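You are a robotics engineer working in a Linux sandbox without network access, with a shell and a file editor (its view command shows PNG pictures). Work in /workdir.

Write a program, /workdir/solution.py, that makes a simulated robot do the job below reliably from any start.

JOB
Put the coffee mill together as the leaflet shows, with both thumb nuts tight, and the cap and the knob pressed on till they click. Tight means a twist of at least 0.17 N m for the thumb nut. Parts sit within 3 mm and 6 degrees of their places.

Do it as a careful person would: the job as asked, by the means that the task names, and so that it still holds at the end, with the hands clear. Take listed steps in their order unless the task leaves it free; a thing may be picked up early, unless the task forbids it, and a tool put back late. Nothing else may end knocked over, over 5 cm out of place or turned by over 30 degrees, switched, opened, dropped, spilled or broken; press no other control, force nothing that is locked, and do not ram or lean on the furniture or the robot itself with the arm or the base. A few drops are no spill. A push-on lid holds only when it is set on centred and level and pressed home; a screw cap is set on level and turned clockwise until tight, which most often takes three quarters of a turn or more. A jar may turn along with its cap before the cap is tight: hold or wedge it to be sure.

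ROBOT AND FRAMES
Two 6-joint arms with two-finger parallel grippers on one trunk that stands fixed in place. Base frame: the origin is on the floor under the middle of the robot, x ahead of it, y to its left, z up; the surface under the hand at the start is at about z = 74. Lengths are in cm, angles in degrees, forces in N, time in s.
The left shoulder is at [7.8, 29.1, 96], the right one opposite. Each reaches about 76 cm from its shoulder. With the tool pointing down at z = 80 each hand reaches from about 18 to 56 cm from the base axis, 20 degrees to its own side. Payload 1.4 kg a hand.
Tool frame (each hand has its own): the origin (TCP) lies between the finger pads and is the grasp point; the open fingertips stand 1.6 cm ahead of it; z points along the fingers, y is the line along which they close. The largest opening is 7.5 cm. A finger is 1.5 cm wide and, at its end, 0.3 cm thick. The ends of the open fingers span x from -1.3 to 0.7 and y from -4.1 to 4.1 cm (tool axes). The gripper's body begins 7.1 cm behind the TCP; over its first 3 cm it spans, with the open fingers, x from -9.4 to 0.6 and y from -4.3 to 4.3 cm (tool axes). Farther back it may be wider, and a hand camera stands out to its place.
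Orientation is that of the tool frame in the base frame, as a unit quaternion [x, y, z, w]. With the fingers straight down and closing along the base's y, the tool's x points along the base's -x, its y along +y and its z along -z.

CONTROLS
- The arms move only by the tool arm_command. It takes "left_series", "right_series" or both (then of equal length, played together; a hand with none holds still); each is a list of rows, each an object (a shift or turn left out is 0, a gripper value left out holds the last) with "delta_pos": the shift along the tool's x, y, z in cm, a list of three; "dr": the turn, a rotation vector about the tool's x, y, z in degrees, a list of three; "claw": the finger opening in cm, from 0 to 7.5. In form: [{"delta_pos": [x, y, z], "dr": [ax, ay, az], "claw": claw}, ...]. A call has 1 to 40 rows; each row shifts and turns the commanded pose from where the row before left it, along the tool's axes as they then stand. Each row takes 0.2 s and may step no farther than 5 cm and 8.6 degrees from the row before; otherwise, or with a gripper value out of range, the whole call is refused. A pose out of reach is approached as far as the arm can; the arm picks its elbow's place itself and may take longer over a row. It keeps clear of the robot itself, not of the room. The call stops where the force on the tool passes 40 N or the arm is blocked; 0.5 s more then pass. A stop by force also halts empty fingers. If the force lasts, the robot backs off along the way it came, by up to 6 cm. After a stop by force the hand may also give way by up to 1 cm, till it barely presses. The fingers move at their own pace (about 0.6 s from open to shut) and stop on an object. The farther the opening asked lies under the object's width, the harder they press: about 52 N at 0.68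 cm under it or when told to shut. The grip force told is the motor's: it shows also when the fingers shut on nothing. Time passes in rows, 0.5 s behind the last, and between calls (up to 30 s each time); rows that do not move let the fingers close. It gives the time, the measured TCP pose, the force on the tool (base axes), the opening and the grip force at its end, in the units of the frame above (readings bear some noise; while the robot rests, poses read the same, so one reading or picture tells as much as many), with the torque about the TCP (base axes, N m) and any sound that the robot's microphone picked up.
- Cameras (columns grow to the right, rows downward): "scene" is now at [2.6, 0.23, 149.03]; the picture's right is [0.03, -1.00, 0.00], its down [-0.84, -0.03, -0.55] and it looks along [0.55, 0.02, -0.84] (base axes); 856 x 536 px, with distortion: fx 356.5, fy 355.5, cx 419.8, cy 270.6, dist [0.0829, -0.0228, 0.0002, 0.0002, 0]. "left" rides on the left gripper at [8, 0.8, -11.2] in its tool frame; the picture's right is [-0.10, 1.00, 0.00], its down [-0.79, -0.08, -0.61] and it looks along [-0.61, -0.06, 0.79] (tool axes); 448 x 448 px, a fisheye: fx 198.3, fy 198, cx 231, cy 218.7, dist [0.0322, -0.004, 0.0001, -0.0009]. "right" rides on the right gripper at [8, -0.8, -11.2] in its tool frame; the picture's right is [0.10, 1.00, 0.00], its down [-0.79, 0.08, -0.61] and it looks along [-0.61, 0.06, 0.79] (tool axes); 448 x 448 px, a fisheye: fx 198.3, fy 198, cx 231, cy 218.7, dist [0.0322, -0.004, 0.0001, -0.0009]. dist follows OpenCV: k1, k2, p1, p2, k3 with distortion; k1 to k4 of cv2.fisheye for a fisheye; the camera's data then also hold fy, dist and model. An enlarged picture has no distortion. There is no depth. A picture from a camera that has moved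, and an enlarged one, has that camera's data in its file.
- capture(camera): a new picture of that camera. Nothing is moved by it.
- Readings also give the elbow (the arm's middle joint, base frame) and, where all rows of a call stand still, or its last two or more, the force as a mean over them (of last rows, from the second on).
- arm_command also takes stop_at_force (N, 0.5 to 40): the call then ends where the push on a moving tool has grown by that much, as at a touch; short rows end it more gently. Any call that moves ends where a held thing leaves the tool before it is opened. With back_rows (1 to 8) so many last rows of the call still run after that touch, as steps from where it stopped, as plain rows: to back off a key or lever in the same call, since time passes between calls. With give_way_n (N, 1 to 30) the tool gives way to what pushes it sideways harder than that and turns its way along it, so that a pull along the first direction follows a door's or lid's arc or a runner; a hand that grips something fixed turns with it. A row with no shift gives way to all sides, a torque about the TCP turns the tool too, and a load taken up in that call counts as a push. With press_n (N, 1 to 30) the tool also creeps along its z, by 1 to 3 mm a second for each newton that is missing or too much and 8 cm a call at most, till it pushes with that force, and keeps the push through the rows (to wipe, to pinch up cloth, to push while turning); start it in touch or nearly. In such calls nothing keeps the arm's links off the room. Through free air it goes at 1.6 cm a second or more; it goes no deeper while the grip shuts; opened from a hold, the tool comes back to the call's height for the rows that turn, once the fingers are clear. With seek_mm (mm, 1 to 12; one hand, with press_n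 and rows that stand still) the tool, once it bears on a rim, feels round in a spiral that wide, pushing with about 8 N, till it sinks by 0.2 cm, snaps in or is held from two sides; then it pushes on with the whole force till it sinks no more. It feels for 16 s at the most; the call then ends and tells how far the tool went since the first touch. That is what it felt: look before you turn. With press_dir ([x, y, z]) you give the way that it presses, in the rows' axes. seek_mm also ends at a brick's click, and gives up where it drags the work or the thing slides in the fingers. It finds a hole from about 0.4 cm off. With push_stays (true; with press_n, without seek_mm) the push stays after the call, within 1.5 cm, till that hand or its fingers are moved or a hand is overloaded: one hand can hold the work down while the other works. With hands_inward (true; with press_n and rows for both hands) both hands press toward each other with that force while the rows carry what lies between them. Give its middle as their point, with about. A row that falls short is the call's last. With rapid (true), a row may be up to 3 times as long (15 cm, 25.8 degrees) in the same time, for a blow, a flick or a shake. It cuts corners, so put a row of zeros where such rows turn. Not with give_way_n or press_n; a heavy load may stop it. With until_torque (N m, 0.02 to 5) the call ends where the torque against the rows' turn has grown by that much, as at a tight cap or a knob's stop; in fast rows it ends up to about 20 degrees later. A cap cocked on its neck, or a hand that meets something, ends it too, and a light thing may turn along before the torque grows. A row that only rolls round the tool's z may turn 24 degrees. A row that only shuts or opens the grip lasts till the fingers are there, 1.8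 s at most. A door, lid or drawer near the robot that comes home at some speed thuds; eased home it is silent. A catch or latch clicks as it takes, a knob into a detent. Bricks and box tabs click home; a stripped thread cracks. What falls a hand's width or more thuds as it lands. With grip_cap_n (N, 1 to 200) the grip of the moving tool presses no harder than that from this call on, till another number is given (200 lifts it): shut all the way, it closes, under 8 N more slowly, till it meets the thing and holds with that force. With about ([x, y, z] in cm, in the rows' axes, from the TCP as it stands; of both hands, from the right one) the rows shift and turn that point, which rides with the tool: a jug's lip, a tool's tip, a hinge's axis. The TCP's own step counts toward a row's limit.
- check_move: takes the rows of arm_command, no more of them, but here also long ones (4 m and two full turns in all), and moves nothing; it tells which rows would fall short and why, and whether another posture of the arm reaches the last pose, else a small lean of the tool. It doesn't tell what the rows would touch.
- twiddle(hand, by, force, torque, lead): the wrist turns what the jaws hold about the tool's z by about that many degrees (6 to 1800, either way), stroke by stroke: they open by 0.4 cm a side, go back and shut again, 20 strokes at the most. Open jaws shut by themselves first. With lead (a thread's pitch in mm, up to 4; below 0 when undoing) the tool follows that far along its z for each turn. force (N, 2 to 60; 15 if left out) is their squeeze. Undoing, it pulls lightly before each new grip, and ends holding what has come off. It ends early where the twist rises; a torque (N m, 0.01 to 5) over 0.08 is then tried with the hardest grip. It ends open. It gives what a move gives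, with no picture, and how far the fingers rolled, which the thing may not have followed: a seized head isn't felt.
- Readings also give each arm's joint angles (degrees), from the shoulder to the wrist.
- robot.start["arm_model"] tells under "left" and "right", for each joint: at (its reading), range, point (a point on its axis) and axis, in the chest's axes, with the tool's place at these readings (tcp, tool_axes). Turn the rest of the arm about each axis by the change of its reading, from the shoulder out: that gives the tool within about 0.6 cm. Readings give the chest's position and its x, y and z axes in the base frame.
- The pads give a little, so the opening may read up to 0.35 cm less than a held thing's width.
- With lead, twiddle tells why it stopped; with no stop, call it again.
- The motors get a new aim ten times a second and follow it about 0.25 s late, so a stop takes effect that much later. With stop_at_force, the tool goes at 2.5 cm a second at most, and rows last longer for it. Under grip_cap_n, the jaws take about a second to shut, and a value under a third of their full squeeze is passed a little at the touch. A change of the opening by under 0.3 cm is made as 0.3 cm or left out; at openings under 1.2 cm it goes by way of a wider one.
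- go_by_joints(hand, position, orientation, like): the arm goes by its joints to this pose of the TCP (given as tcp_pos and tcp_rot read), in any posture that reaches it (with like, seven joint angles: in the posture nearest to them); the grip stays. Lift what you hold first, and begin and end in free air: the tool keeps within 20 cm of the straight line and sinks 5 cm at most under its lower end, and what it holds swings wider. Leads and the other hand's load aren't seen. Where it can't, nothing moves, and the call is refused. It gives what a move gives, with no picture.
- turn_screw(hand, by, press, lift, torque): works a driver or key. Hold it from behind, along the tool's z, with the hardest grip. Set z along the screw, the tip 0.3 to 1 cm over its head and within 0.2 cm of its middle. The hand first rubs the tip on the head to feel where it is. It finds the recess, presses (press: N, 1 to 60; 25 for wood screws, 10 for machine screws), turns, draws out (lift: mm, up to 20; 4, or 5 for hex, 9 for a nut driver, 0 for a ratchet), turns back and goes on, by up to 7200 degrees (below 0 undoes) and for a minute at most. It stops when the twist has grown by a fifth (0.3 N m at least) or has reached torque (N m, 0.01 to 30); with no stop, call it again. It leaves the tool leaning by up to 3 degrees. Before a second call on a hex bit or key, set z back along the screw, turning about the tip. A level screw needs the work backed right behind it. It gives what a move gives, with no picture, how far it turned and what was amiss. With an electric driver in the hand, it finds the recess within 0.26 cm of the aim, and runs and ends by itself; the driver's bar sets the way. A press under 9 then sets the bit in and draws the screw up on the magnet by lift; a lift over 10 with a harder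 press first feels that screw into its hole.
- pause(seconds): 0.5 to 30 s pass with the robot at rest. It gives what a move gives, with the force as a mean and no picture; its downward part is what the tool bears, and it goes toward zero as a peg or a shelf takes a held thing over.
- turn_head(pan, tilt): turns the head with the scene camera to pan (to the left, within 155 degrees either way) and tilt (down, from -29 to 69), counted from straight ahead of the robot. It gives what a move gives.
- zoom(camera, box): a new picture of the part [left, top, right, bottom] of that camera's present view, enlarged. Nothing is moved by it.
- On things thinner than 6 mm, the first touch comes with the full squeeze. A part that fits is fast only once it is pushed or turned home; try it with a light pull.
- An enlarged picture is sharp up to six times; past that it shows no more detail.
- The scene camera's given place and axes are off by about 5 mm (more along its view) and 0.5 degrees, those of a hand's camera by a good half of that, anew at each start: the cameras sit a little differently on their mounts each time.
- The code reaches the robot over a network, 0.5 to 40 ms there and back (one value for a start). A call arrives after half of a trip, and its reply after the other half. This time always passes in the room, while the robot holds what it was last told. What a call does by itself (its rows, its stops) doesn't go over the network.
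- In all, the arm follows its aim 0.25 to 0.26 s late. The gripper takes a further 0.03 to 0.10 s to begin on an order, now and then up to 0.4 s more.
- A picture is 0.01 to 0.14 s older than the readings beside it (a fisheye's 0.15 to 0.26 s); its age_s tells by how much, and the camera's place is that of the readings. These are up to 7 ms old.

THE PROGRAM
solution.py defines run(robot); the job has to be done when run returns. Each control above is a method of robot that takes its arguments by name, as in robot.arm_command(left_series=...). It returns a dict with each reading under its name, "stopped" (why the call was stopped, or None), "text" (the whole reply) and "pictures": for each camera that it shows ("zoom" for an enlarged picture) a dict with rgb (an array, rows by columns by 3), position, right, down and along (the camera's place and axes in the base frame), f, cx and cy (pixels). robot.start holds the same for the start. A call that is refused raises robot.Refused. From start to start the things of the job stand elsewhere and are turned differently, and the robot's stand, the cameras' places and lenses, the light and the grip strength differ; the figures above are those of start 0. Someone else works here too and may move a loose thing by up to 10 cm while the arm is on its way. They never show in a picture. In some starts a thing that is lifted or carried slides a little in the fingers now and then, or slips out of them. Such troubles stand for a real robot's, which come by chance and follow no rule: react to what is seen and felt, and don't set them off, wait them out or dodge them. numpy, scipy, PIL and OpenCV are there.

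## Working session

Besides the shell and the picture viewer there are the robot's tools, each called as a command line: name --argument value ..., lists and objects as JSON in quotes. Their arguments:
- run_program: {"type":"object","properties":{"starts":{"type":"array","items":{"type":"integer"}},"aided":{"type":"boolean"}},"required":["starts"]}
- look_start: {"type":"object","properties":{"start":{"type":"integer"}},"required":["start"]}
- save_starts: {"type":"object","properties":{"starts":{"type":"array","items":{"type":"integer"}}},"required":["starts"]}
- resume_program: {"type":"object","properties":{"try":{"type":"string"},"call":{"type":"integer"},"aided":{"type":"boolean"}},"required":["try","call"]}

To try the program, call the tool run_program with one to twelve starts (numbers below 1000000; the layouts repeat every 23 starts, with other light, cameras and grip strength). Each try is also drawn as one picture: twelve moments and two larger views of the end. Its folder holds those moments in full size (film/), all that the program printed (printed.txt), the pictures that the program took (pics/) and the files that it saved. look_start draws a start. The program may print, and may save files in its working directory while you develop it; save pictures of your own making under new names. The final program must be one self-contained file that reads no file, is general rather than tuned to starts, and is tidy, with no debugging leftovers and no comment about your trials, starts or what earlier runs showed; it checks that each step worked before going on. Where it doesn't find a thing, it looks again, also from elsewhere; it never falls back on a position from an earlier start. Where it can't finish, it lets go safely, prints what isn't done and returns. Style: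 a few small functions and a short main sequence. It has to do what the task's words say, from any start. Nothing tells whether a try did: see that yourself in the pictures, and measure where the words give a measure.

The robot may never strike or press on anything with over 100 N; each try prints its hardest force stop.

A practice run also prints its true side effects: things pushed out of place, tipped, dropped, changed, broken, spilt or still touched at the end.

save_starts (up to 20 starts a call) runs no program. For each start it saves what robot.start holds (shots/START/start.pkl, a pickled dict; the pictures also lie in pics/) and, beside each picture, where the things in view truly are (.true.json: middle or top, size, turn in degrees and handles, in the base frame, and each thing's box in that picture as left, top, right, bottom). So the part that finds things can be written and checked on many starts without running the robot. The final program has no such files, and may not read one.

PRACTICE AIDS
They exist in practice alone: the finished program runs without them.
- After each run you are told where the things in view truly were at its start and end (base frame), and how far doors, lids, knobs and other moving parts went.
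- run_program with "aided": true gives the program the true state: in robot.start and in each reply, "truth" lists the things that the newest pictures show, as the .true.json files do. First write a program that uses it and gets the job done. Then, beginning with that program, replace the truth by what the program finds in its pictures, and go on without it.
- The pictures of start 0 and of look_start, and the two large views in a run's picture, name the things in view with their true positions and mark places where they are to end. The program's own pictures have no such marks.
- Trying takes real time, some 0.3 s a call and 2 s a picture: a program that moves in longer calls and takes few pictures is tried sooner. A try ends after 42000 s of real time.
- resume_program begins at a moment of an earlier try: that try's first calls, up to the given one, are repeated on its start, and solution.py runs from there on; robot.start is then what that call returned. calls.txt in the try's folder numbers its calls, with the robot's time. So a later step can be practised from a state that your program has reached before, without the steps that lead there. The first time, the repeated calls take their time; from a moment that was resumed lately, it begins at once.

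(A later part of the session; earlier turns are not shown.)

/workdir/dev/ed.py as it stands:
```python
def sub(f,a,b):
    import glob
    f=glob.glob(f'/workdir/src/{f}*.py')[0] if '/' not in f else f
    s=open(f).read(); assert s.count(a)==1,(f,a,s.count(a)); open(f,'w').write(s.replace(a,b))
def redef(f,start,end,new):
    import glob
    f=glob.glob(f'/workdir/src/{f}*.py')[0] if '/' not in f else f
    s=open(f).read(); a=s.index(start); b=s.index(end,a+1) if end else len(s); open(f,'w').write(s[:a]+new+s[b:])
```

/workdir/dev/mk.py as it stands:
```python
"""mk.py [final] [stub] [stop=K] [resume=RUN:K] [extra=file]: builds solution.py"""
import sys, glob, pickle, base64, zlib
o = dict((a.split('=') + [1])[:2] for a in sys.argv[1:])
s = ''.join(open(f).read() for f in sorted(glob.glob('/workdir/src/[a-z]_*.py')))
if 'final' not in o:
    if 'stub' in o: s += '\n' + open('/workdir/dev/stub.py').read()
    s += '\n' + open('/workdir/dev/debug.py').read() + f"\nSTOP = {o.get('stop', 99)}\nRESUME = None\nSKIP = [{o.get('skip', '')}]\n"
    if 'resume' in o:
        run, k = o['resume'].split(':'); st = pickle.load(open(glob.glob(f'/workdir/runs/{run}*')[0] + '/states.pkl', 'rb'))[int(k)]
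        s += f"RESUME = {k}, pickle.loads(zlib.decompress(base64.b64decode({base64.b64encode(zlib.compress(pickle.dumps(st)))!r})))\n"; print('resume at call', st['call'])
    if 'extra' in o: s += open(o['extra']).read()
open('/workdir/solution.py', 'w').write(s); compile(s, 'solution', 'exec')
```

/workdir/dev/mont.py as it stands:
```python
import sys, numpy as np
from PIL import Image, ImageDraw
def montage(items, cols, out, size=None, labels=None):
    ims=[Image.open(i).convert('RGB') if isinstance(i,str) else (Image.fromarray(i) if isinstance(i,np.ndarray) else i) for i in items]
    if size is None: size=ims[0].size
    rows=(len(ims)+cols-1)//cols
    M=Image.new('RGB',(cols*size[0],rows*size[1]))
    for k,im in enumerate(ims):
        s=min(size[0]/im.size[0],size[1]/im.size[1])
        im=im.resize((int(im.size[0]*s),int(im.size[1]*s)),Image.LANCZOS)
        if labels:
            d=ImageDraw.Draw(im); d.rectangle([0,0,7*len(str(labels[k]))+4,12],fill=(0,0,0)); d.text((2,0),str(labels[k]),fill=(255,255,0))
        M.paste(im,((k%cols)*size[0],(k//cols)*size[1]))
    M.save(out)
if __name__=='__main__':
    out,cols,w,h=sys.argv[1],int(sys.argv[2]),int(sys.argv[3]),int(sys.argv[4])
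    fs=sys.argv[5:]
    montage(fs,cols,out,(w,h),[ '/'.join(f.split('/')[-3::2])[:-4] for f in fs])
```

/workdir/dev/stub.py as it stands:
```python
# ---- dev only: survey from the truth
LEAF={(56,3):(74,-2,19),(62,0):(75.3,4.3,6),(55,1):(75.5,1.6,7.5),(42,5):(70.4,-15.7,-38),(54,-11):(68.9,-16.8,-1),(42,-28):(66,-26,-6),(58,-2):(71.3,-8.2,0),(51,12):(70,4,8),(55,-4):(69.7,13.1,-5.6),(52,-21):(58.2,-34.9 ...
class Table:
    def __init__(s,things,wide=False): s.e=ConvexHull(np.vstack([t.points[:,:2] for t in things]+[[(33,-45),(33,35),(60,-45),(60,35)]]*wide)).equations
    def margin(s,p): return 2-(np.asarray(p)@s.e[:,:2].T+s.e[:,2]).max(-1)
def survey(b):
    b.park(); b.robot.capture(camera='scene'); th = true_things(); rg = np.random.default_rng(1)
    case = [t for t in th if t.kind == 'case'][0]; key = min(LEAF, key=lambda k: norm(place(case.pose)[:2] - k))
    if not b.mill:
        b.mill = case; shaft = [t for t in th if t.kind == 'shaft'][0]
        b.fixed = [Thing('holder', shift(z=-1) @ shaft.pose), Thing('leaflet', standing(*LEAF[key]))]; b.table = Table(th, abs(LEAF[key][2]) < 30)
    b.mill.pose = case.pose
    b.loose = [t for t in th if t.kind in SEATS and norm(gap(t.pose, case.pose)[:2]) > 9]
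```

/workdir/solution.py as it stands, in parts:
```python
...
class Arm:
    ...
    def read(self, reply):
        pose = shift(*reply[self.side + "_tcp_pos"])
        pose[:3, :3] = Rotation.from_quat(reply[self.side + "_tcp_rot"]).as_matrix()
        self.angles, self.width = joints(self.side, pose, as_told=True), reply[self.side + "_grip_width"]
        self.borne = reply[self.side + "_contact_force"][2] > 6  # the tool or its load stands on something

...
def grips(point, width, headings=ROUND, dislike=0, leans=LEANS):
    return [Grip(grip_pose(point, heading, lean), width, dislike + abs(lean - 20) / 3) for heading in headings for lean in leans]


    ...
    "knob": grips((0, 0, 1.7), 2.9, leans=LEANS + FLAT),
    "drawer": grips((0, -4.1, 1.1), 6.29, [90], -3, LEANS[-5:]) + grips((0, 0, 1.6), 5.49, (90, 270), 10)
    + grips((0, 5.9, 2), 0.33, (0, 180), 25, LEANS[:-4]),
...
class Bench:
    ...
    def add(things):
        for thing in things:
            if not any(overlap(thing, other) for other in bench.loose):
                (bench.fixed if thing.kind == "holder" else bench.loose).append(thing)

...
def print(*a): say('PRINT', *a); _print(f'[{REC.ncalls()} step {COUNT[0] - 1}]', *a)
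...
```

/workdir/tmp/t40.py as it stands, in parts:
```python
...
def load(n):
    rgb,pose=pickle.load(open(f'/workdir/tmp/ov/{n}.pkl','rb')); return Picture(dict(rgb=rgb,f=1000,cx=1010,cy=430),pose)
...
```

View /workdir/tmp/m.png

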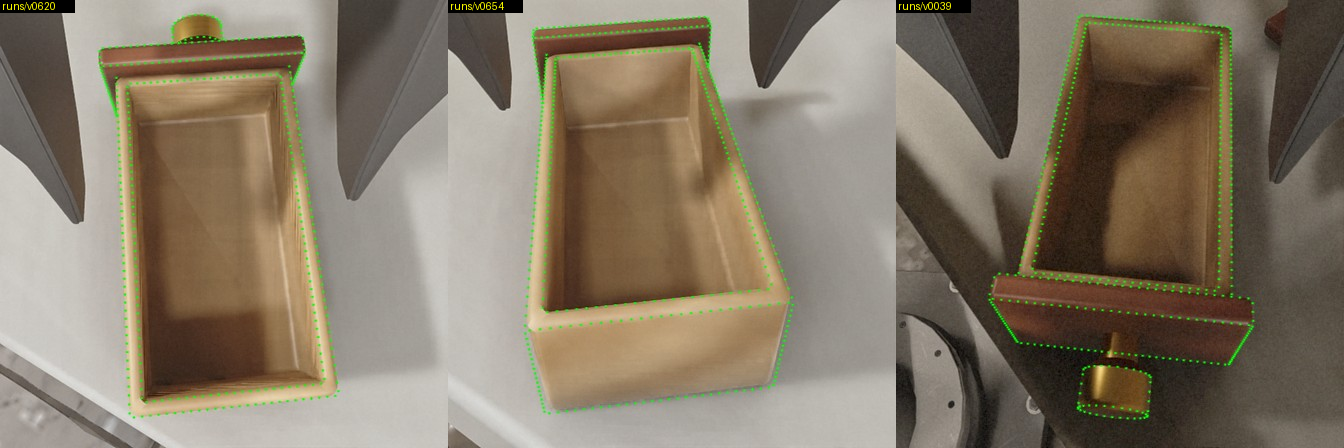

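```bash
cd /workdir; python - <<'E'
import sys; sys.path.insert(0,'/workdir/dev')
from ed import *
sub('f_plan','grips((0, 0, 1.6), 5.49, (90, 270), 10)','grips((0, 1.5, 1.6), 5.49, (90, 270), 10)')
E
python dev/mk.py final; python - <<'E'
import ast,re,collections
s=open('/workdir/solution.py').read(); t=ast.parse(s)
words=collections.Counter(re.findall(r'\w+',s))
names=set()
for n in ast.walk(t):
    if isinstance(n,(ast.FunctionDef,ast.ClassDef)): names.add(n.name); 
    if isinstance(n,ast.Name) and isinstance(n.ctx,ast.Store): names.add(n.id)
    if isinstance(n,ast.Attribute) and isinstance(n.ctx,ast.Store): names.add(n.attr)
    if isinstance(n,ast.alias): names.add(n.asname or n.name)
print('unused',[n for n in names if words[n]<2])
for f in ast.walk(t):
    if isinstance(f,ast.FunctionDef):
        used={n.id for n in ast.walk(f) if isinstance(n,ast.Name) and isinstance(n.ctx,ast.Load)}
        st={n.id for n in ast.walk(f) if isinstance(n,ast.Name) and isinstance(n.ctx,ast.Store)}|{a.arg for a in f.args.args}
        u=st-used-{'_','self'}
        if u: print(f.name,u)
print(len(s.split('\n')),max(map(len,s.split('\n'))),[w for w in ('truth','open(','debug','TODO','start 0','trial') if w in s])
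print(sorted(((f.end_lineno-f.lineno+1,f.name) for f in ast.walk(t) if isinstance(f,ast.FunctionDef)),reverse=True)[:8])
E
sed -n 1,30p solution.py; python -m pyflakes solution.py 2>&1 | head
```

```text
unused []
2081 147 []
[(38, 'route'), (26, 'fit'), (24, 'tighten'), (24, 'put_on'), (23, 'search'), (23, 'pinch_knob'), (22, 'plan_stopover'), (20, 'slide_home')]
"""Puts the coffee mill together as the leaflet shows.

The head's camera finds the parts by their shapes and colours. Each hand then measures what it works on with its own
camera, by fitting a model of it to the edges in the picture. The job's steps are listed at the end of this file.
"""
import contextlib
import functools
import heapq
import itertools
import re
from collections import Counter
from dataclasses import dataclass, field

import cv2
import numpy as np
from numpy.linalg import inv, norm
from scipy import ndimage
from scipy.linalg import block_diag
from scipy.spatial import ConvexHull, KDTree
from scipy.spatial.transform import Rotation

# ---------------------------------------------------------------- poses (4 x 4, cm and degrees)

TABLE, TABLE_SIZE = 74.0, (71, 139)


class Trouble(Exception):
    """A step did not go as it should."""
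python3.13: No module named pyflakes
```

```bash
cd /workdir; cp solution.py old/solution_058.py; cp -r src old/src_v13
```

```text
(no output)
```

run_program --starts '[700,701,702,703,704,705,706,707,708,709]'

```text
start 700: the program ran to its end; ended at 1587 s after 669 calls; force stops 0; side effects: none; picture: runs/058_start700/film.png
truly, at the start (base frame, cm): coffee mill case middle [57.3, -24.3, 79.7], turned -113.0 degrees; burr shaft middle [47.3, -6.6, 81.7], turned -59.0 degrees; ring burr middle [63.6, 6.2, 75.4], turned -99.0 degrees; bean hopper middle [52.9, 30.5, 76.3], turned -5.0 degrees; hopper lid middle [55.3, 47.2, 74.8], turned 21.0 degrees; steel spacer middle [37.4, -30.4, 74.5], turned 155.0 degrees; mill crank middle [32.6, -22.2, 75.0], turned 82.0 degrees; grounds drawer middle [35.4, 19.7, 76.2], turned -65.0 degrees; thumb nut middle [37.2, 34.7, 74.7], turned 37.0 degrees; thumb nut middle [41.4, 40.7, 74.7], turned 115.0 degrees; shaft cap middle [52.9, 10.9, 74.9], turned 101.0 degrees; crank knob middle [32.8, 4.0, 75.7], turned 59.0 degrees; shaft holder middle [47.3, -6.6, 75.0], turned -59.0 degrees
truly, at the end (base frame, cm): coffee mill case middle [35.3, -15.7, 79.7], turned -22.0 degrees; burr shaft middle [35.3, -15.7, 86.1], turned -22.0 degrees; bean hopper middle [35.3, -15.7, 86.0], turned -21.0 degrees; hopper lid middle [35.3, -15.7, 88.7], turned -16.0 degrees; steel spacer middle [35.3, -15.8, 90.1], turned 120.0 degrees; mill crank middle [39.3, -17.3, 91.3], turned -22.0 degrees; grounds drawer middle [34.5, -17.8, 77.4], turned -22.0 degrees; thumb nut middle [41.8, -12.9, 84.8], turned 17.0 degrees; thumb nut middle [28.8, -18.6, 84.8], turned 89.0 degrees; shaft cap middle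 [35.4, -15.7, 92.8], turned 6.0 degrees; crank knob middle [43.1, -18.9, 92.5], turned -68.0 degrees

start 701: the program ran to its end; ended at 1599 s after 677 calls; force stops 0; side effects: none; picture: runs/058_start701/film.png
truly, at the start (base frame, cm): coffee mill case middle [44.3, -28.1, 79.7], turned -92.0 degrees; burr shaft middle [52.7, -6.1, 81.7], turned -62.0 degrees; ring burr middle [44.3, 2.1, 75.4], turned -32.0 degrees; bean hopper middle [33.3, 15.3, 76.3], turned 80.0 degrees; hopper lid middle [39.1, 29.3, 74.8], turned -166.0 degrees; steel spacer middle [36.4, 0.4, 74.5], turned 124.0 degrees; mill crank middle [31.7, -11.7, 75.0], turned -84.0 degrees; grounds drawer middle [29.0, 40.9, 76.2], turned -118.0 degrees; thumb nut middle [26.8, 30.5, 74.7], turned -88.0 degrees; thumb nut middle [49.7, 38.8, 74.7], turned 159.0 degrees; shaft cap middle [49.6, 15.2, 74.9], turned -8.0 degrees; crank knob middle [28.8, -31.9, 75.7], turned -6.0 degrees; shaft holder middle [52.7, -6.1, 75.0], turned -62.0 degrees
truly, at the end (base frame, cm): coffee mill case middle [38.0, -14.2, 79.7], turned -19.0 degrees; ring burr middle [38.0, -14.2, 83.3], turned 24.0 degrees; bean hopper middle [37.9, -14.2, 86.0], turned -20.0 degrees; hopper lid middle [38.0, -14.3, 88.7], turned 64.0 degrees; steel spacer middle [37.9, -14.2, 90.1], turned 103.0 degrees; mill crank middle [42.0, -15.5, 91.3], turned -17.0 degrees; grounds drawer middle [37.2, -16.3, 77.4], turned -19.0 degrees; thumb nut middle [44.3, -11.1, 84.8], turned -100.0 degrees; thumb nut middle [31.6, -17.3, 84.8], turned 8.0 degrees; shaft cap middle [38.0, -14.3, 92.8], turned -25.0 degrees; crank knob middle [46.0, -16.8, 92.6], turned -69.0 degrees
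Trouble: the cap has been moved

start 702: the program ran to its end; ended at 1629 s after 693 calls; force stops 0; side effects: none; picture: runs/058_start702/film.png
truly, at the start (base frame, cm): coffee mill case middle [56.5, 16.3, 79.7], turned 5.0 degrees; burr shaft middle [49.4, -0.3, 81.7], turned -118.0 degrees; ring burr middle [55.5, -9.9, 75.4], turned 52.0 degrees; bean hopper middle [58.9, 36.0, 76.3], turned -73.0 degrees; hopper lid middle [38.2, 36.8, 74.8], turned 173.0 degrees; steel spacer middle [31.4, -0.9, 74.5], turned 24.0 degrees; mill crank middle [42.0, -16.1, 75.0], turned 144.0 degrees; grounds drawer middle [40.0, 21.4, 76.2], turned -92.0 degrees; thumb nut middle [47.1, 35.6, 74.7], turned -132.0 degrees; thumb nut middle [30.2, 19.8, 74.7], turned -84.0 degrees; shaft cap middle [28.8, 7.7, 74.9], turned -48.0 degrees; crank knob middle [38.0, -30.3, 75.7], turned 63.0 degrees; shaft holder middle [49.4, -0.3, 75.0], turned -118.0 degrees
truly, at the end (base frame, cm): coffee mill case middle [39.2, 12.1, 79.7], turned -14.0 degrees; burr shaft middle [39.2, 12.0, 86.1], turned -103.0 degrees; ring burr middle [39.2, 12.0, 83.3], turned 128.0 degrees; bean hopper middle [39.1, 12.1, 86.0], turned -13.0 degrees; hopper lid middle [39.2, 12.1, 88.7], turned -155.0 degrees; steel spacer middle [39.2, 12.1, 90.1], turned 147.0 degrees; mill crank middle [43.3, 11.1, 91.4], turned -13.0 degrees; grounds drawer middle [38.6, 9.9, 77.4], turned -14.0 degrees; thumb nut middle [33.2, 8.4, 84.8], turned 142.0 degrees; thumb nut middle [45.2, 15.7, 84.8], turned -102.0 degrees; shaft cap middle [39.2, 12.0, 92.8], turned -62.0 degrees; crank knob middle [47.3, 10.1, 92.6], turned -176.0 degrees
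Trouble: the spacer is not where it should be

start 703: the program ran to its end; ended at 1665 s after 716 calls; force stops 0; side effects: none; picture: runs/058_start703/film.png
truly, at the start (base frame, cm): coffee mill case middle [51.6, 0.4, 79.7], turned -176.0 degrees; burr shaft middle [42.0, -19.7, 81.7], turned -87.0 degrees; ring burr middle [36.3, -2.0, 75.4], turned 40.0 degrees; bean hopper middle [56.8, 18.7, 76.3], turned 3.0 degrees; hopper lid middle [39.0, 42.2, 74.8], turned 79.0 degrees; steel spacer middle [43.3, -27.0, 74.5], turned 70.0 degrees; mill crank middle [31.0, -32.3, 75.0], turned 78.0 degrees; grounds drawer middle [34.0, 13.9, 76.2], turned -102.0 degrees; thumb nut middle [40.4, 30.3, 74.7], turned -56.0 degrees; thumb nut middle [31.8, 36.2, 74.7], turned -163.0 degrees; shaft cap middle [47.6, -39.8, 74.9], turned -126.0 degrees; crank knob middle [36.4, -10.4, 75.7], turned -51.0 degrees; shaft holder middle [42.0, -19.7, 75.0], turned -87.0 degrees
truly, at the end (base frame, cm): coffee mill case middle [49.5, 4.2, 79.7], turned -141.0 degrees; burr shaft middle [49.6, 4.1, 86.1], turned -139.0 degrees; ring burr middle [49.6, 4.2, 83.3], turned 50.0 degrees; bean hopper middle [49.6, 4.1, 86.0], turned -141.0 degrees; hopper lid middle [49.6, 4.1, 88.7], turned -44.0 degrees; steel spacer middle [49.6, 4.1, 90.1], turned 170.0 degrees; mill crank middle [46.4, 1.3, 91.4], turned -139.0 degrees; grounds drawer middle [48.2, 5.9, 77.4], turned -141.0 degrees; thumb nut middle [48.8, -2.9, 84.8], turned -142.0 degrees; thumb nut middle [50.3, 11.2, 84.8], turned -168.0 degrees; shaft cap middle [49.6, 4.1, 92.8], turned 9.0 degrees; crank knob middle [43.3, -1.4, 92.6], turned -71.0 degrees
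Trouble: the lid has been moved
Trouble: the crank slipped out of the fingers

start 704: the program ran to its end; ended at 1530 s after 679 calls; force stops 0; side effects: none; picture: runs/058_start704/film.png
truly, at the start (base frame, cm): coffee mill case middle [49.8, -25.2, 79.7], turned -145.0 degrees; burr shaft middle [42.7, -46.3, 81.7], turned -100.0 degrees; ring burr middle [29.0, -32.1, 75.4], turned -37.0 degrees; bean hopper middle [50.0, 1.0, 76.3], turned -98.0 degrees; hopper lid middle [27.6, 0.4, 74.8], turned 6.0 degrees; steel spacer middle [50.1, -41.2, 74.5], turned -155.0 degrees; mill crank middle [37.9, -60.7, 75.0], turned 36.0 degrees; grounds drawer middle [28.3, -21.5, 76.2], turned 179.0 degrees; thumb nut middle [35.7, -3.9, 74.7], turned 139.0 degrees; thumb nut middle [31.0, 14.8, 74.7], turned -114.0 degrees; shaft cap middle [20.8, -24.6, 74.9], turned 129.0 degrees; crank knob middle [28.3, -64.3, 75.7], turned 10.0 degrees; shaft holder middle [42.7, -46.3, 75.0], turned -100.0 degrees
truly, at the end (base frame, cm): coffee mill case middle [43.5, -26.0, 79.7], turned -178.0 degrees; burr shaft middle [43.6, -26.0, 86.1], turned -88.0 degrees; ring burr middle [43.6, -26.0, 83.3], turned 39.0 degrees; bean hopper middle [43.6, -26.0, 86.0], turned -178.0 degrees; hopper lid middle [43.7, -26.0, 88.7], turned -88.0 degrees; steel spacer middle [43.6, -26.0, 90.1], turned -140.0 degrees; mill crank middle [39.4, -26.1, 91.4], turned -179.0 degrees; grounds drawer middle [43.4, -23.8, 77.4], turned -178.0 degrees; thumb nut middle [48.4, -20.9, 84.8], turned 25.0 degrees; thumb nut middle [38.7, -31.2, 84.8], turned 82.0 degrees; shaft cap middle [43.6, -26.0, 92.8], turned -113.0 degrees; crank knob middle [35.3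, -26.2, 92.6], turned 127.0 degrees; shaft holder middle [42.3, -46.1, 75.0], turned -100.0 degrees
Trouble: the lid is not where it should be

start 705: the program ran to its end; ended at 1224 s after 293 calls; force stops 0; side effects: none; picture: runs/058_start705/film.png
truly, at the start (base frame, cm): coffee mill case middle [52.5, -15.0, 79.7], turned -90.0 degrees; burr shaft middle [58.8, -32.1, 81.7], turned -86.0 degrees; ring burr middle [44.4, -42.6, 75.4], turned -173.0 degrees; bean hopper middle [53.0, 2.0, 76.3], turned -172.0 degrees; hopper lid middle [37.7, 7.9, 74.8], turned -105.0 degrees; mill crank middle [46.4, -30.4, 75.0], turned 178.0 degrees; grounds drawer middle [37.9, -17.3, 76.2], turned -20.0 degrees; thumb nut middle [54.1, 16.8, 74.7], turned 106.0 degrees; thumb nut middle [37.2, 27.9, 74.7], turned 121.0 degrees; shaft cap middle [51.4, -38.3, 74.9], turned 156.0 degrees; crank knob middle [48.2, -49.4, 75.7], turned -148.0 degrees
truly, at the end (base frame, cm): coffee mill case middle [52.5, -15.0, 79.7], turned -90.0 degrees; burr shaft middle [58.8, -32.1, 81.7], turned -86.0 degrees; ring burr middle [44.4, -42.6, 75.4], turned -173.0 degrees; bean hopper middle [53.0, 2.0, 76.3], turned -172.0 degrees; hopper lid middle [37.7, 7.9, 74.8], turned -105.0 degrees; mill crank middle [46.4, -30.4, 75.0], turned 178.0 degrees; grounds drawer middle [37.9, -17.3, 76.2], turned -20.0 degrees; thumb nut middle [54.1, 16.8, 74.7], turned 106.0 degrees; thumb nut middle [37.2, 27.9, 74.7], turned 121.0 degrees; shaft cap middle [51.4, -38.3, 74.9], turned 156.0 degrees; crank knob middle [48.2, -49.4, 75.7], turned -148.0 degrees
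Trouble: the spacer is nowhere to be seen
Trouble: the spacer is nowhere to be seen
Trouble: the spacer is nowhere to be seen
Trouble: the spacer is nowhere to be seen
Trouble: the spacer is nowhere to be seen
Trouble: the spacer is nowhere to be seen
Trouble: the spacer is nowhere to be seen
Not done: setting the case within reach, the shaft, the ring burr, the hopper, the first nut, tightening it, the second nut, tightening it, the lid, the spacer, the crank, the cap, pressing it on, the knob, pressing it on, the drawer, shutting it, checking the crank

start 706: the program ran to its end; ended at 1642 s after 697 calls; force stops 0; side effects: none; picture: runs/058_start706/film.png
truly, at the start (base frame, cm): coffee mill case middle [59.0, -6.8, 79.7], turned 49.0 degrees; burr shaft middle [56.7, -24.9, 81.7], turned -66.0 degrees; ring burr middle [37.7, -40.0, 75.4], turned -133.0 degrees; bean hopper middle [60.4, 16.6, 76.3], turned -101.0 degrees; hopper lid middle [57.2, 31.4, 74.8], turned 2.0 degrees; steel spacer middle [46.2, -49.4, 74.5], turned 49.0 degrees; mill crank middle [51.5, -32.9, 75.0], turned -174.0 degrees; grounds drawer middle [43.8, 17.2, 76.2], turned -118.0 degrees; thumb nut middle [41.4, 34.3, 74.7], turned 102.0 degrees; thumb nut middle [32.4, 38.4, 74.7], turned -73.0 degrees; shaft cap middle [37.6, -12.7, 74.9], turned -9.0 degrees; crank knob middle [42.4, -3.9, 75.7], turned 49.0 degrees
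truly, at the end (base frame, cm): coffee mill case middle [40.9, 1.0, 79.7], turned 20.0 degrees; burr shaft middle [40.8, 1.1, 86.1], turned -71.0 degrees; ring burr middle [40.8, 1.0, 83.3], turned -38.0 degrees; bean hopper middle [40.8, 1.1, 86.0], turned -160.0 degrees; hopper lid middle [40.8, 1.1, 88.7], turned -37.0 degrees; steel spacer middle [40.8, 1.1, 90.1], turned 129.0 degrees; mill crank middle [44.8, 2.5, 91.4], turned 19.0 degrees; grounds drawer middle [41.5, -1.1, 77.4], turned 20.0 degrees; thumb nut middle [43.8, 7.5, 84.8], turned 29.0 degrees; thumb nut middle [37.9, -5.4, 84.8], turned 161.0 degrees; shaft cap middle [40.8, 1.1, 92.8], turned -35.0 degrees; crank knob middle [48.7, 3.9, 92.6], turned 114.0 degrees

start 707: the program ran to its end; ended at 1630 s after 682 calls; force stops 0; side effects: none; picture: runs/058_start707/film.png
truly, at the start (base frame, cm): coffee mill case middle [53.8, 8.3, 79.7], turned 92.0 degrees; burr shaft middle [57.5, -5.5, 81.7], turned -125.0 degrees; ring burr middle [36.4, 11.3, 75.4], turned -94.0 degrees; bean hopper middle [53.8, 29.4, 76.3], turned 143.0 degrees; hopper lid middle [38.9, 53.7, 74.8], turned 9.0 degrees; steel spacer middle [47.0, -7.0, 74.5], turned -109.0 degrees; mill crank middle [33.0, -29.0, 75.0], turned 151.0 degrees; grounds drawer middle [36.4, 21.8, 76.2], turned 168.0 degrees; thumb nut middle [40.2, 34.5, 74.7], turned 1.0 degrees; thumb nut middle [50.0, 45.5, 74.7], turned 89.0 degrees; shaft cap middle [45.4, -26.3, 74.9], turned 112.0 degrees; crank knob middle [30.3, -18.2, 75.7], turned -10.0 degrees; shaft holder middle [57.5, -5.5, 75.0], turned -125.0 degrees
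truly, at the end (base frame, cm): coffee mill case middle [35.9, 4.2, 79.7], turned 30.0 degrees; burr shaft middle [35.8, 4.2, 86.1], turned -61.0 degrees; ring burr middle [35.9, 4.2, 83.3], turned -123.0 degrees; bean hopper middle [35.8, 4.1, 86.0], turned 31.0 degrees; hopper lid middle [35.8, 4.1, 88.7], turned -68.0 degrees; steel spacer middle [35.8, 4.1, 90.1], turned -65.0 degrees; mill crank middle [39.5, 6.3, 91.4], turned 30.0 degrees; grounds drawer middle [36.9, 2.3, 77.4], turned 30.0 degrees; thumb nut middle [37.7, 11.0, 84.8], turned -124.0 degrees; thumb nut middle [34.1, -2.6, 84.8], turned -32.0 degrees; shaft cap middle [35.9, 4.2, 92.8], turned -153.0 degrees; crank knob middle [43.1, 8.3, 92.6], turned 34.0 degrees
Trouble: the cap is not where it should be

start 708: the program ran to its end; ended at 1498 s after 665 calls; force stops 0; side effects: none; picture: runs/058_start708/film.png
truly, at the start (base frame, cm): coffee mill case middle [58.2, -6.5, 79.7], turned -87.0 degrees; burr shaft middle [58.6, -24.5, 81.7], turned -79.0 degrees; ring burr middle [69.1, -13.3, 75.4], turned 84.0 degrees; bean hopper middle [52.2, 26.3, 76.3], turned 70.0 degrees; hopper lid middle [44.5, -1.2, 74.8], turned 179.0 degrees; steel spacer middle [44.6, -14.8, 74.5], turned -123.0 degrees; mill crank middle [46.8, -29.8, 75.0], turned -127.0 degrees; grounds drawer middle [65.3, 7.0, 76.2], turned -92.0 degrees; thumb nut middle [37.6, 1.6, 74.7], turned -121.0 degrees; thumb nut middle [48.3, 9.6, 74.7], turned 34.0 degrees; shaft cap middle [51.0, -18.9, 74.9], turned -160.0 degrees; crank knob middle [48.1, -45.7, 75.7], turned 121.0 degrees; shaft holder middle [58.6, -24.5, 75.0], turned -79.0 degrees
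truly, at the end (base frame, cm): coffee mill case middle [47.3, -6.1, 79.7], turned -128.0 degrees; bean hopper middle [47.4, -6.2, 86.0], turned 52.0 degrees; hopper lid middle [47.4, -6.2, 88.7], turned -107.0 degrees; steel spacer middle [47.4, -6.2, 90.1], turned 122.0 degrees; mill crank middle [44.7, -9.6, 91.3], turned -128.0 degrees; grounds drawer middle [45.6, -4.7, 77.4], turned -128.0 degrees; thumb nut middle [48.2, -13.1, 84.8], turned -177.0 degrees; thumb nut middle [46.5, 0.9, 84.8], turned 29.0 degrees; shaft cap middle [47.3, -6.3, 92.8], turned 150.0 degrees; crank knob middle [42.2, -12.9, 92.5], turned 157.0 degrees

start 709: the program ran to its end; ended at 1564 s after 677 calls; force stops 0; side effects: none; picture: runs/058_start709/film.png
truly, at the start (base frame, cm): coffee mill case middle [64.9, 5.0, 79.7], turned 140.0 degrees; burr shaft middle [56.6, -13.7, 81.7], turned -70.0 degrees; ring burr middle [58.0, -46.0, 75.4], turned 151.0 degrees; bean hopper middle [63.2, 25.9, 76.3], turned 15.0 degrees; hopper lid middle [46.4, 23.0, 74.8], turned -19.0 degrees; steel spacer middle [45.9, -37.2, 74.5], turned 167.0 degrees; mill crank middle [53.8, -35.5, 75.0], turned -143.0 degrees; grounds drawer middle [43.1, 6.3, 76.2], turned 151.0 degrees; thumb nut middle [42.3, 31.6, 74.7], turned 3.0 degrees; thumb nut middle [45.9, 36.4, 74.7], turned 11.0 degrees; shaft cap middle [52.4, 2.9, 74.9], turned -39.0 degrees; crank knob middle [46.8, -27.1, 75.7], turned -114.0 degrees
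truly, at the end (base frame, cm): coffee mill case middle [43.8, -1.8, 79.7], turned 20.0 degrees; burr shaft middle [43.8, -1.8, 86.1], turned -69.0 degrees; ring burr middle [43.7, -1.8, 83.3], turned -129.0 degrees; bean hopper middle [43.7, -1.8, 86.0], turned 20.0 degrees; hopper lid middle [43.7, -1.8, 88.7], turned -118.0 degrees; steel spacer middle [43.7, -1.8, 90.1], turned -81.0 degrees; mill crank middle [47.7, -0.2, 91.4], turned 21.0 degrees; grounds drawer middle [44.4, -3.9, 77.4], turned 20.0 degrees; thumb nut middle [46.7, 4.6, 84.8], turned -105.0 degrees; thumb nut middle [40.8, -8.2, 84.8], turned -86.0 degrees; shaft cap middle [43.8, -1.8, 92.8], turned 13.0 degrees; crank knob middle [51.5, 1.3, 92.6], turned -78.0 degrees
```

```bash
cd /workdir; ls runs/058_start705/pics | wc -l; ls runs/058_start705/pics | grep png | head -60 | tr '\n' ' '; sed -n 1,75p runs/058_start705/calls.txt | cut -c1-70 | tail -42; grep -h "SURVEY" runs/055_start38/log.txt | head -2 | cut -c1-400; grep -h "closer" runs/055_start38/log.txt | head; ls runs | grep -E "start(15|38|61|84|107|613|636|659)$"
```

```text
288
000_left.png 000_right.png 000_scene.png 006_scene.png 007_zoom.png 008_zoom.png 009_zoom.png 010_zoom.png 011_zoom.png 012_zoom.png 013_zoom.png 016_zoom.png 018_zoom.png 019_zoom.png 022_zoom.png 023_zoom.png 025_zoom.png 026_zoom.png 032_zoom.png 034_zoom.png 035_zoom.png 038_zoom.png 039_zoom.png 041_zoom.png 042_zoom.png 047_zoom.png 052_zoom.png 055_zoom.png 059_zoom.png 063_zoom.png 067_zoom.png 071_zoom.png 075_zoom.png 079_zoom.png 083_zoom.png 086_scene.png 087_zoom.png 088_zoom.png 089_zoom.png 090_zoom.png 091_zoom.png 092_zoom.png 093_zoom.png 096_zoom.png 100_zoom.png 102_zoom.png 106_zoom.png 110_zoom.png 113_zoom.png 117_zoom.png 121_zoom.png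 124_zoom.png 128_zoom.png 131_scene.png 132_zoom.png 133_zoom.png 134_zoom.png 135_zoom.png 136_zoom.png 137_zoom.png 34 79.2 s zoom
35 90.8 s arm_command
36 98.4 s arm_command
37 98.4 s zoom
38 113.1 s arm_command
39 119.2 s arm_command
40 119.2 s zoom
41 128.0 s arm_command
42 128.0 s zoom
43 134.3 s arm_command
44 140.1 s arm_command
45 140.1 s zoom
46 152.7 s arm_command
47 157.1 s arm_command
48 157.1 s zoom
49 162.2 s arm_command
50 166.6 s arm_command
51 166.6 s zoom
52 176.4 s arm_command
53 182.7 s arm_command
54 182.8 s zoom
55 191.8 s arm_command
56 198.2 s arm_command
57 198.2 s zoom
58 205.0 s arm_command
59 210.0 s arm_command
60 210.1 s zoom
61 217.4 s arm_command
62 222.3 s arm_command
63 222.4 s zoom
64 227.8 s arm_command
65 228.8 s turn_head
66 228.8 s capture
67 228.9 s zoom
68 228.9 s zoom
69 229.0 s zoom
70 229.0 s zoom
71 229.1 s zoom
72 229.1 s zoom
73 232.4 s zoom
74 269.5 s arm_command
75 269.5 s zoom
[11 12s] SURVEY case(54.0,-14.9,-90) drawer(39.0,-17.3,-19) lid(38.7,8.2) hopper(54.3,2.3,53) shaft(60.4,-32.3) nut(55.2,17.3) knob(49.8,-49.9) nut(38.0,28.4) ring(45.8,-43.0) cap(52.9,-38.6) crank(52.0,-30.8,178) leaflet(69.2,-18.6,-4) holder(60.4,-32.3,4) missing ['spacer']
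[505 1170s] SURVEY case(49.1,-0.3,-139) drawer(37.9,-17.5,-19) knob(48.7,-50.1) cap(51.8,-38.8) crank(50.9,-30.9,178) spacer(63.7,-16.4) leaflet(68.1,-18.7,-4) holder(58.5,-32.4,4) missing []
[52 151s] PRINT closer: no spacer [38.0, 29.0, 74.0]
[53 151s] PRINT closer spacer [43.8, 56.4, 74.9] tilt 90 axis -46 share 0.59
[505 1170s] PRINT closer spacer [63.7, -16.4, 74.5] tilt 0 axis 106 share 0.91
050_start15
051_start38
055_start38
```

View /workdir/runs/058_start705/film.png

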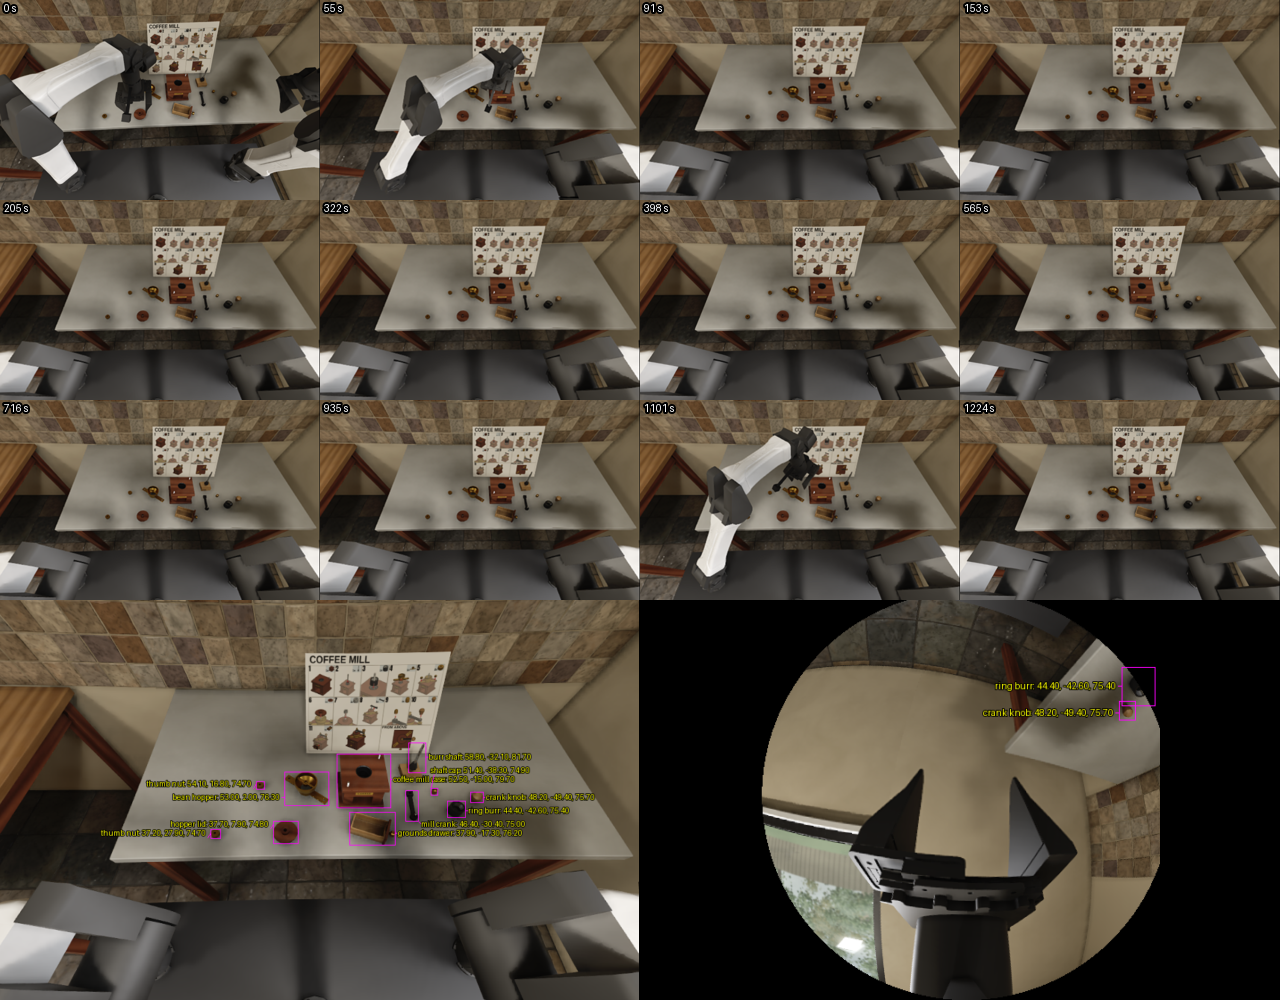

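```bash
cd /workdir; P=runs/058_start705/pics; python dev/mont.py tmp/m.png 3 448 448 $P/047_zoom.png $P/052_zoom.png $P/055_zoom.png $P/075_zoom.png $P/079_zoom.png $P/083_zoom.png; for k in 047 052 055 075 079 083; do python -c "
import json;d=json.load(open('$P/${k}_zoom.json'));print('$k',[round(x,1) for x in d['position']],[round(x,2) for x in d['along']],round(d['f']))"; done
```

```text
047 [35.0, 6.4, 104.4] [0.63, -0.6, -0.49] 967
052 [41.6, -24.2, 104.5] [0.81, 0.19, -0.56] 572
055 [22.5, -22.1, 104.3] [0.71, 0.42, -0.56] 525
075 [36.5, 19.6, 104.4] [0.8, -0.34, -0.49] 502
079 [36.1, -35.6, 104.5] [0.83, -0.09, -0.56] 462
083 [35.5, 36.0, 104.3] [0.87, 0.08, -0.49] 464
```

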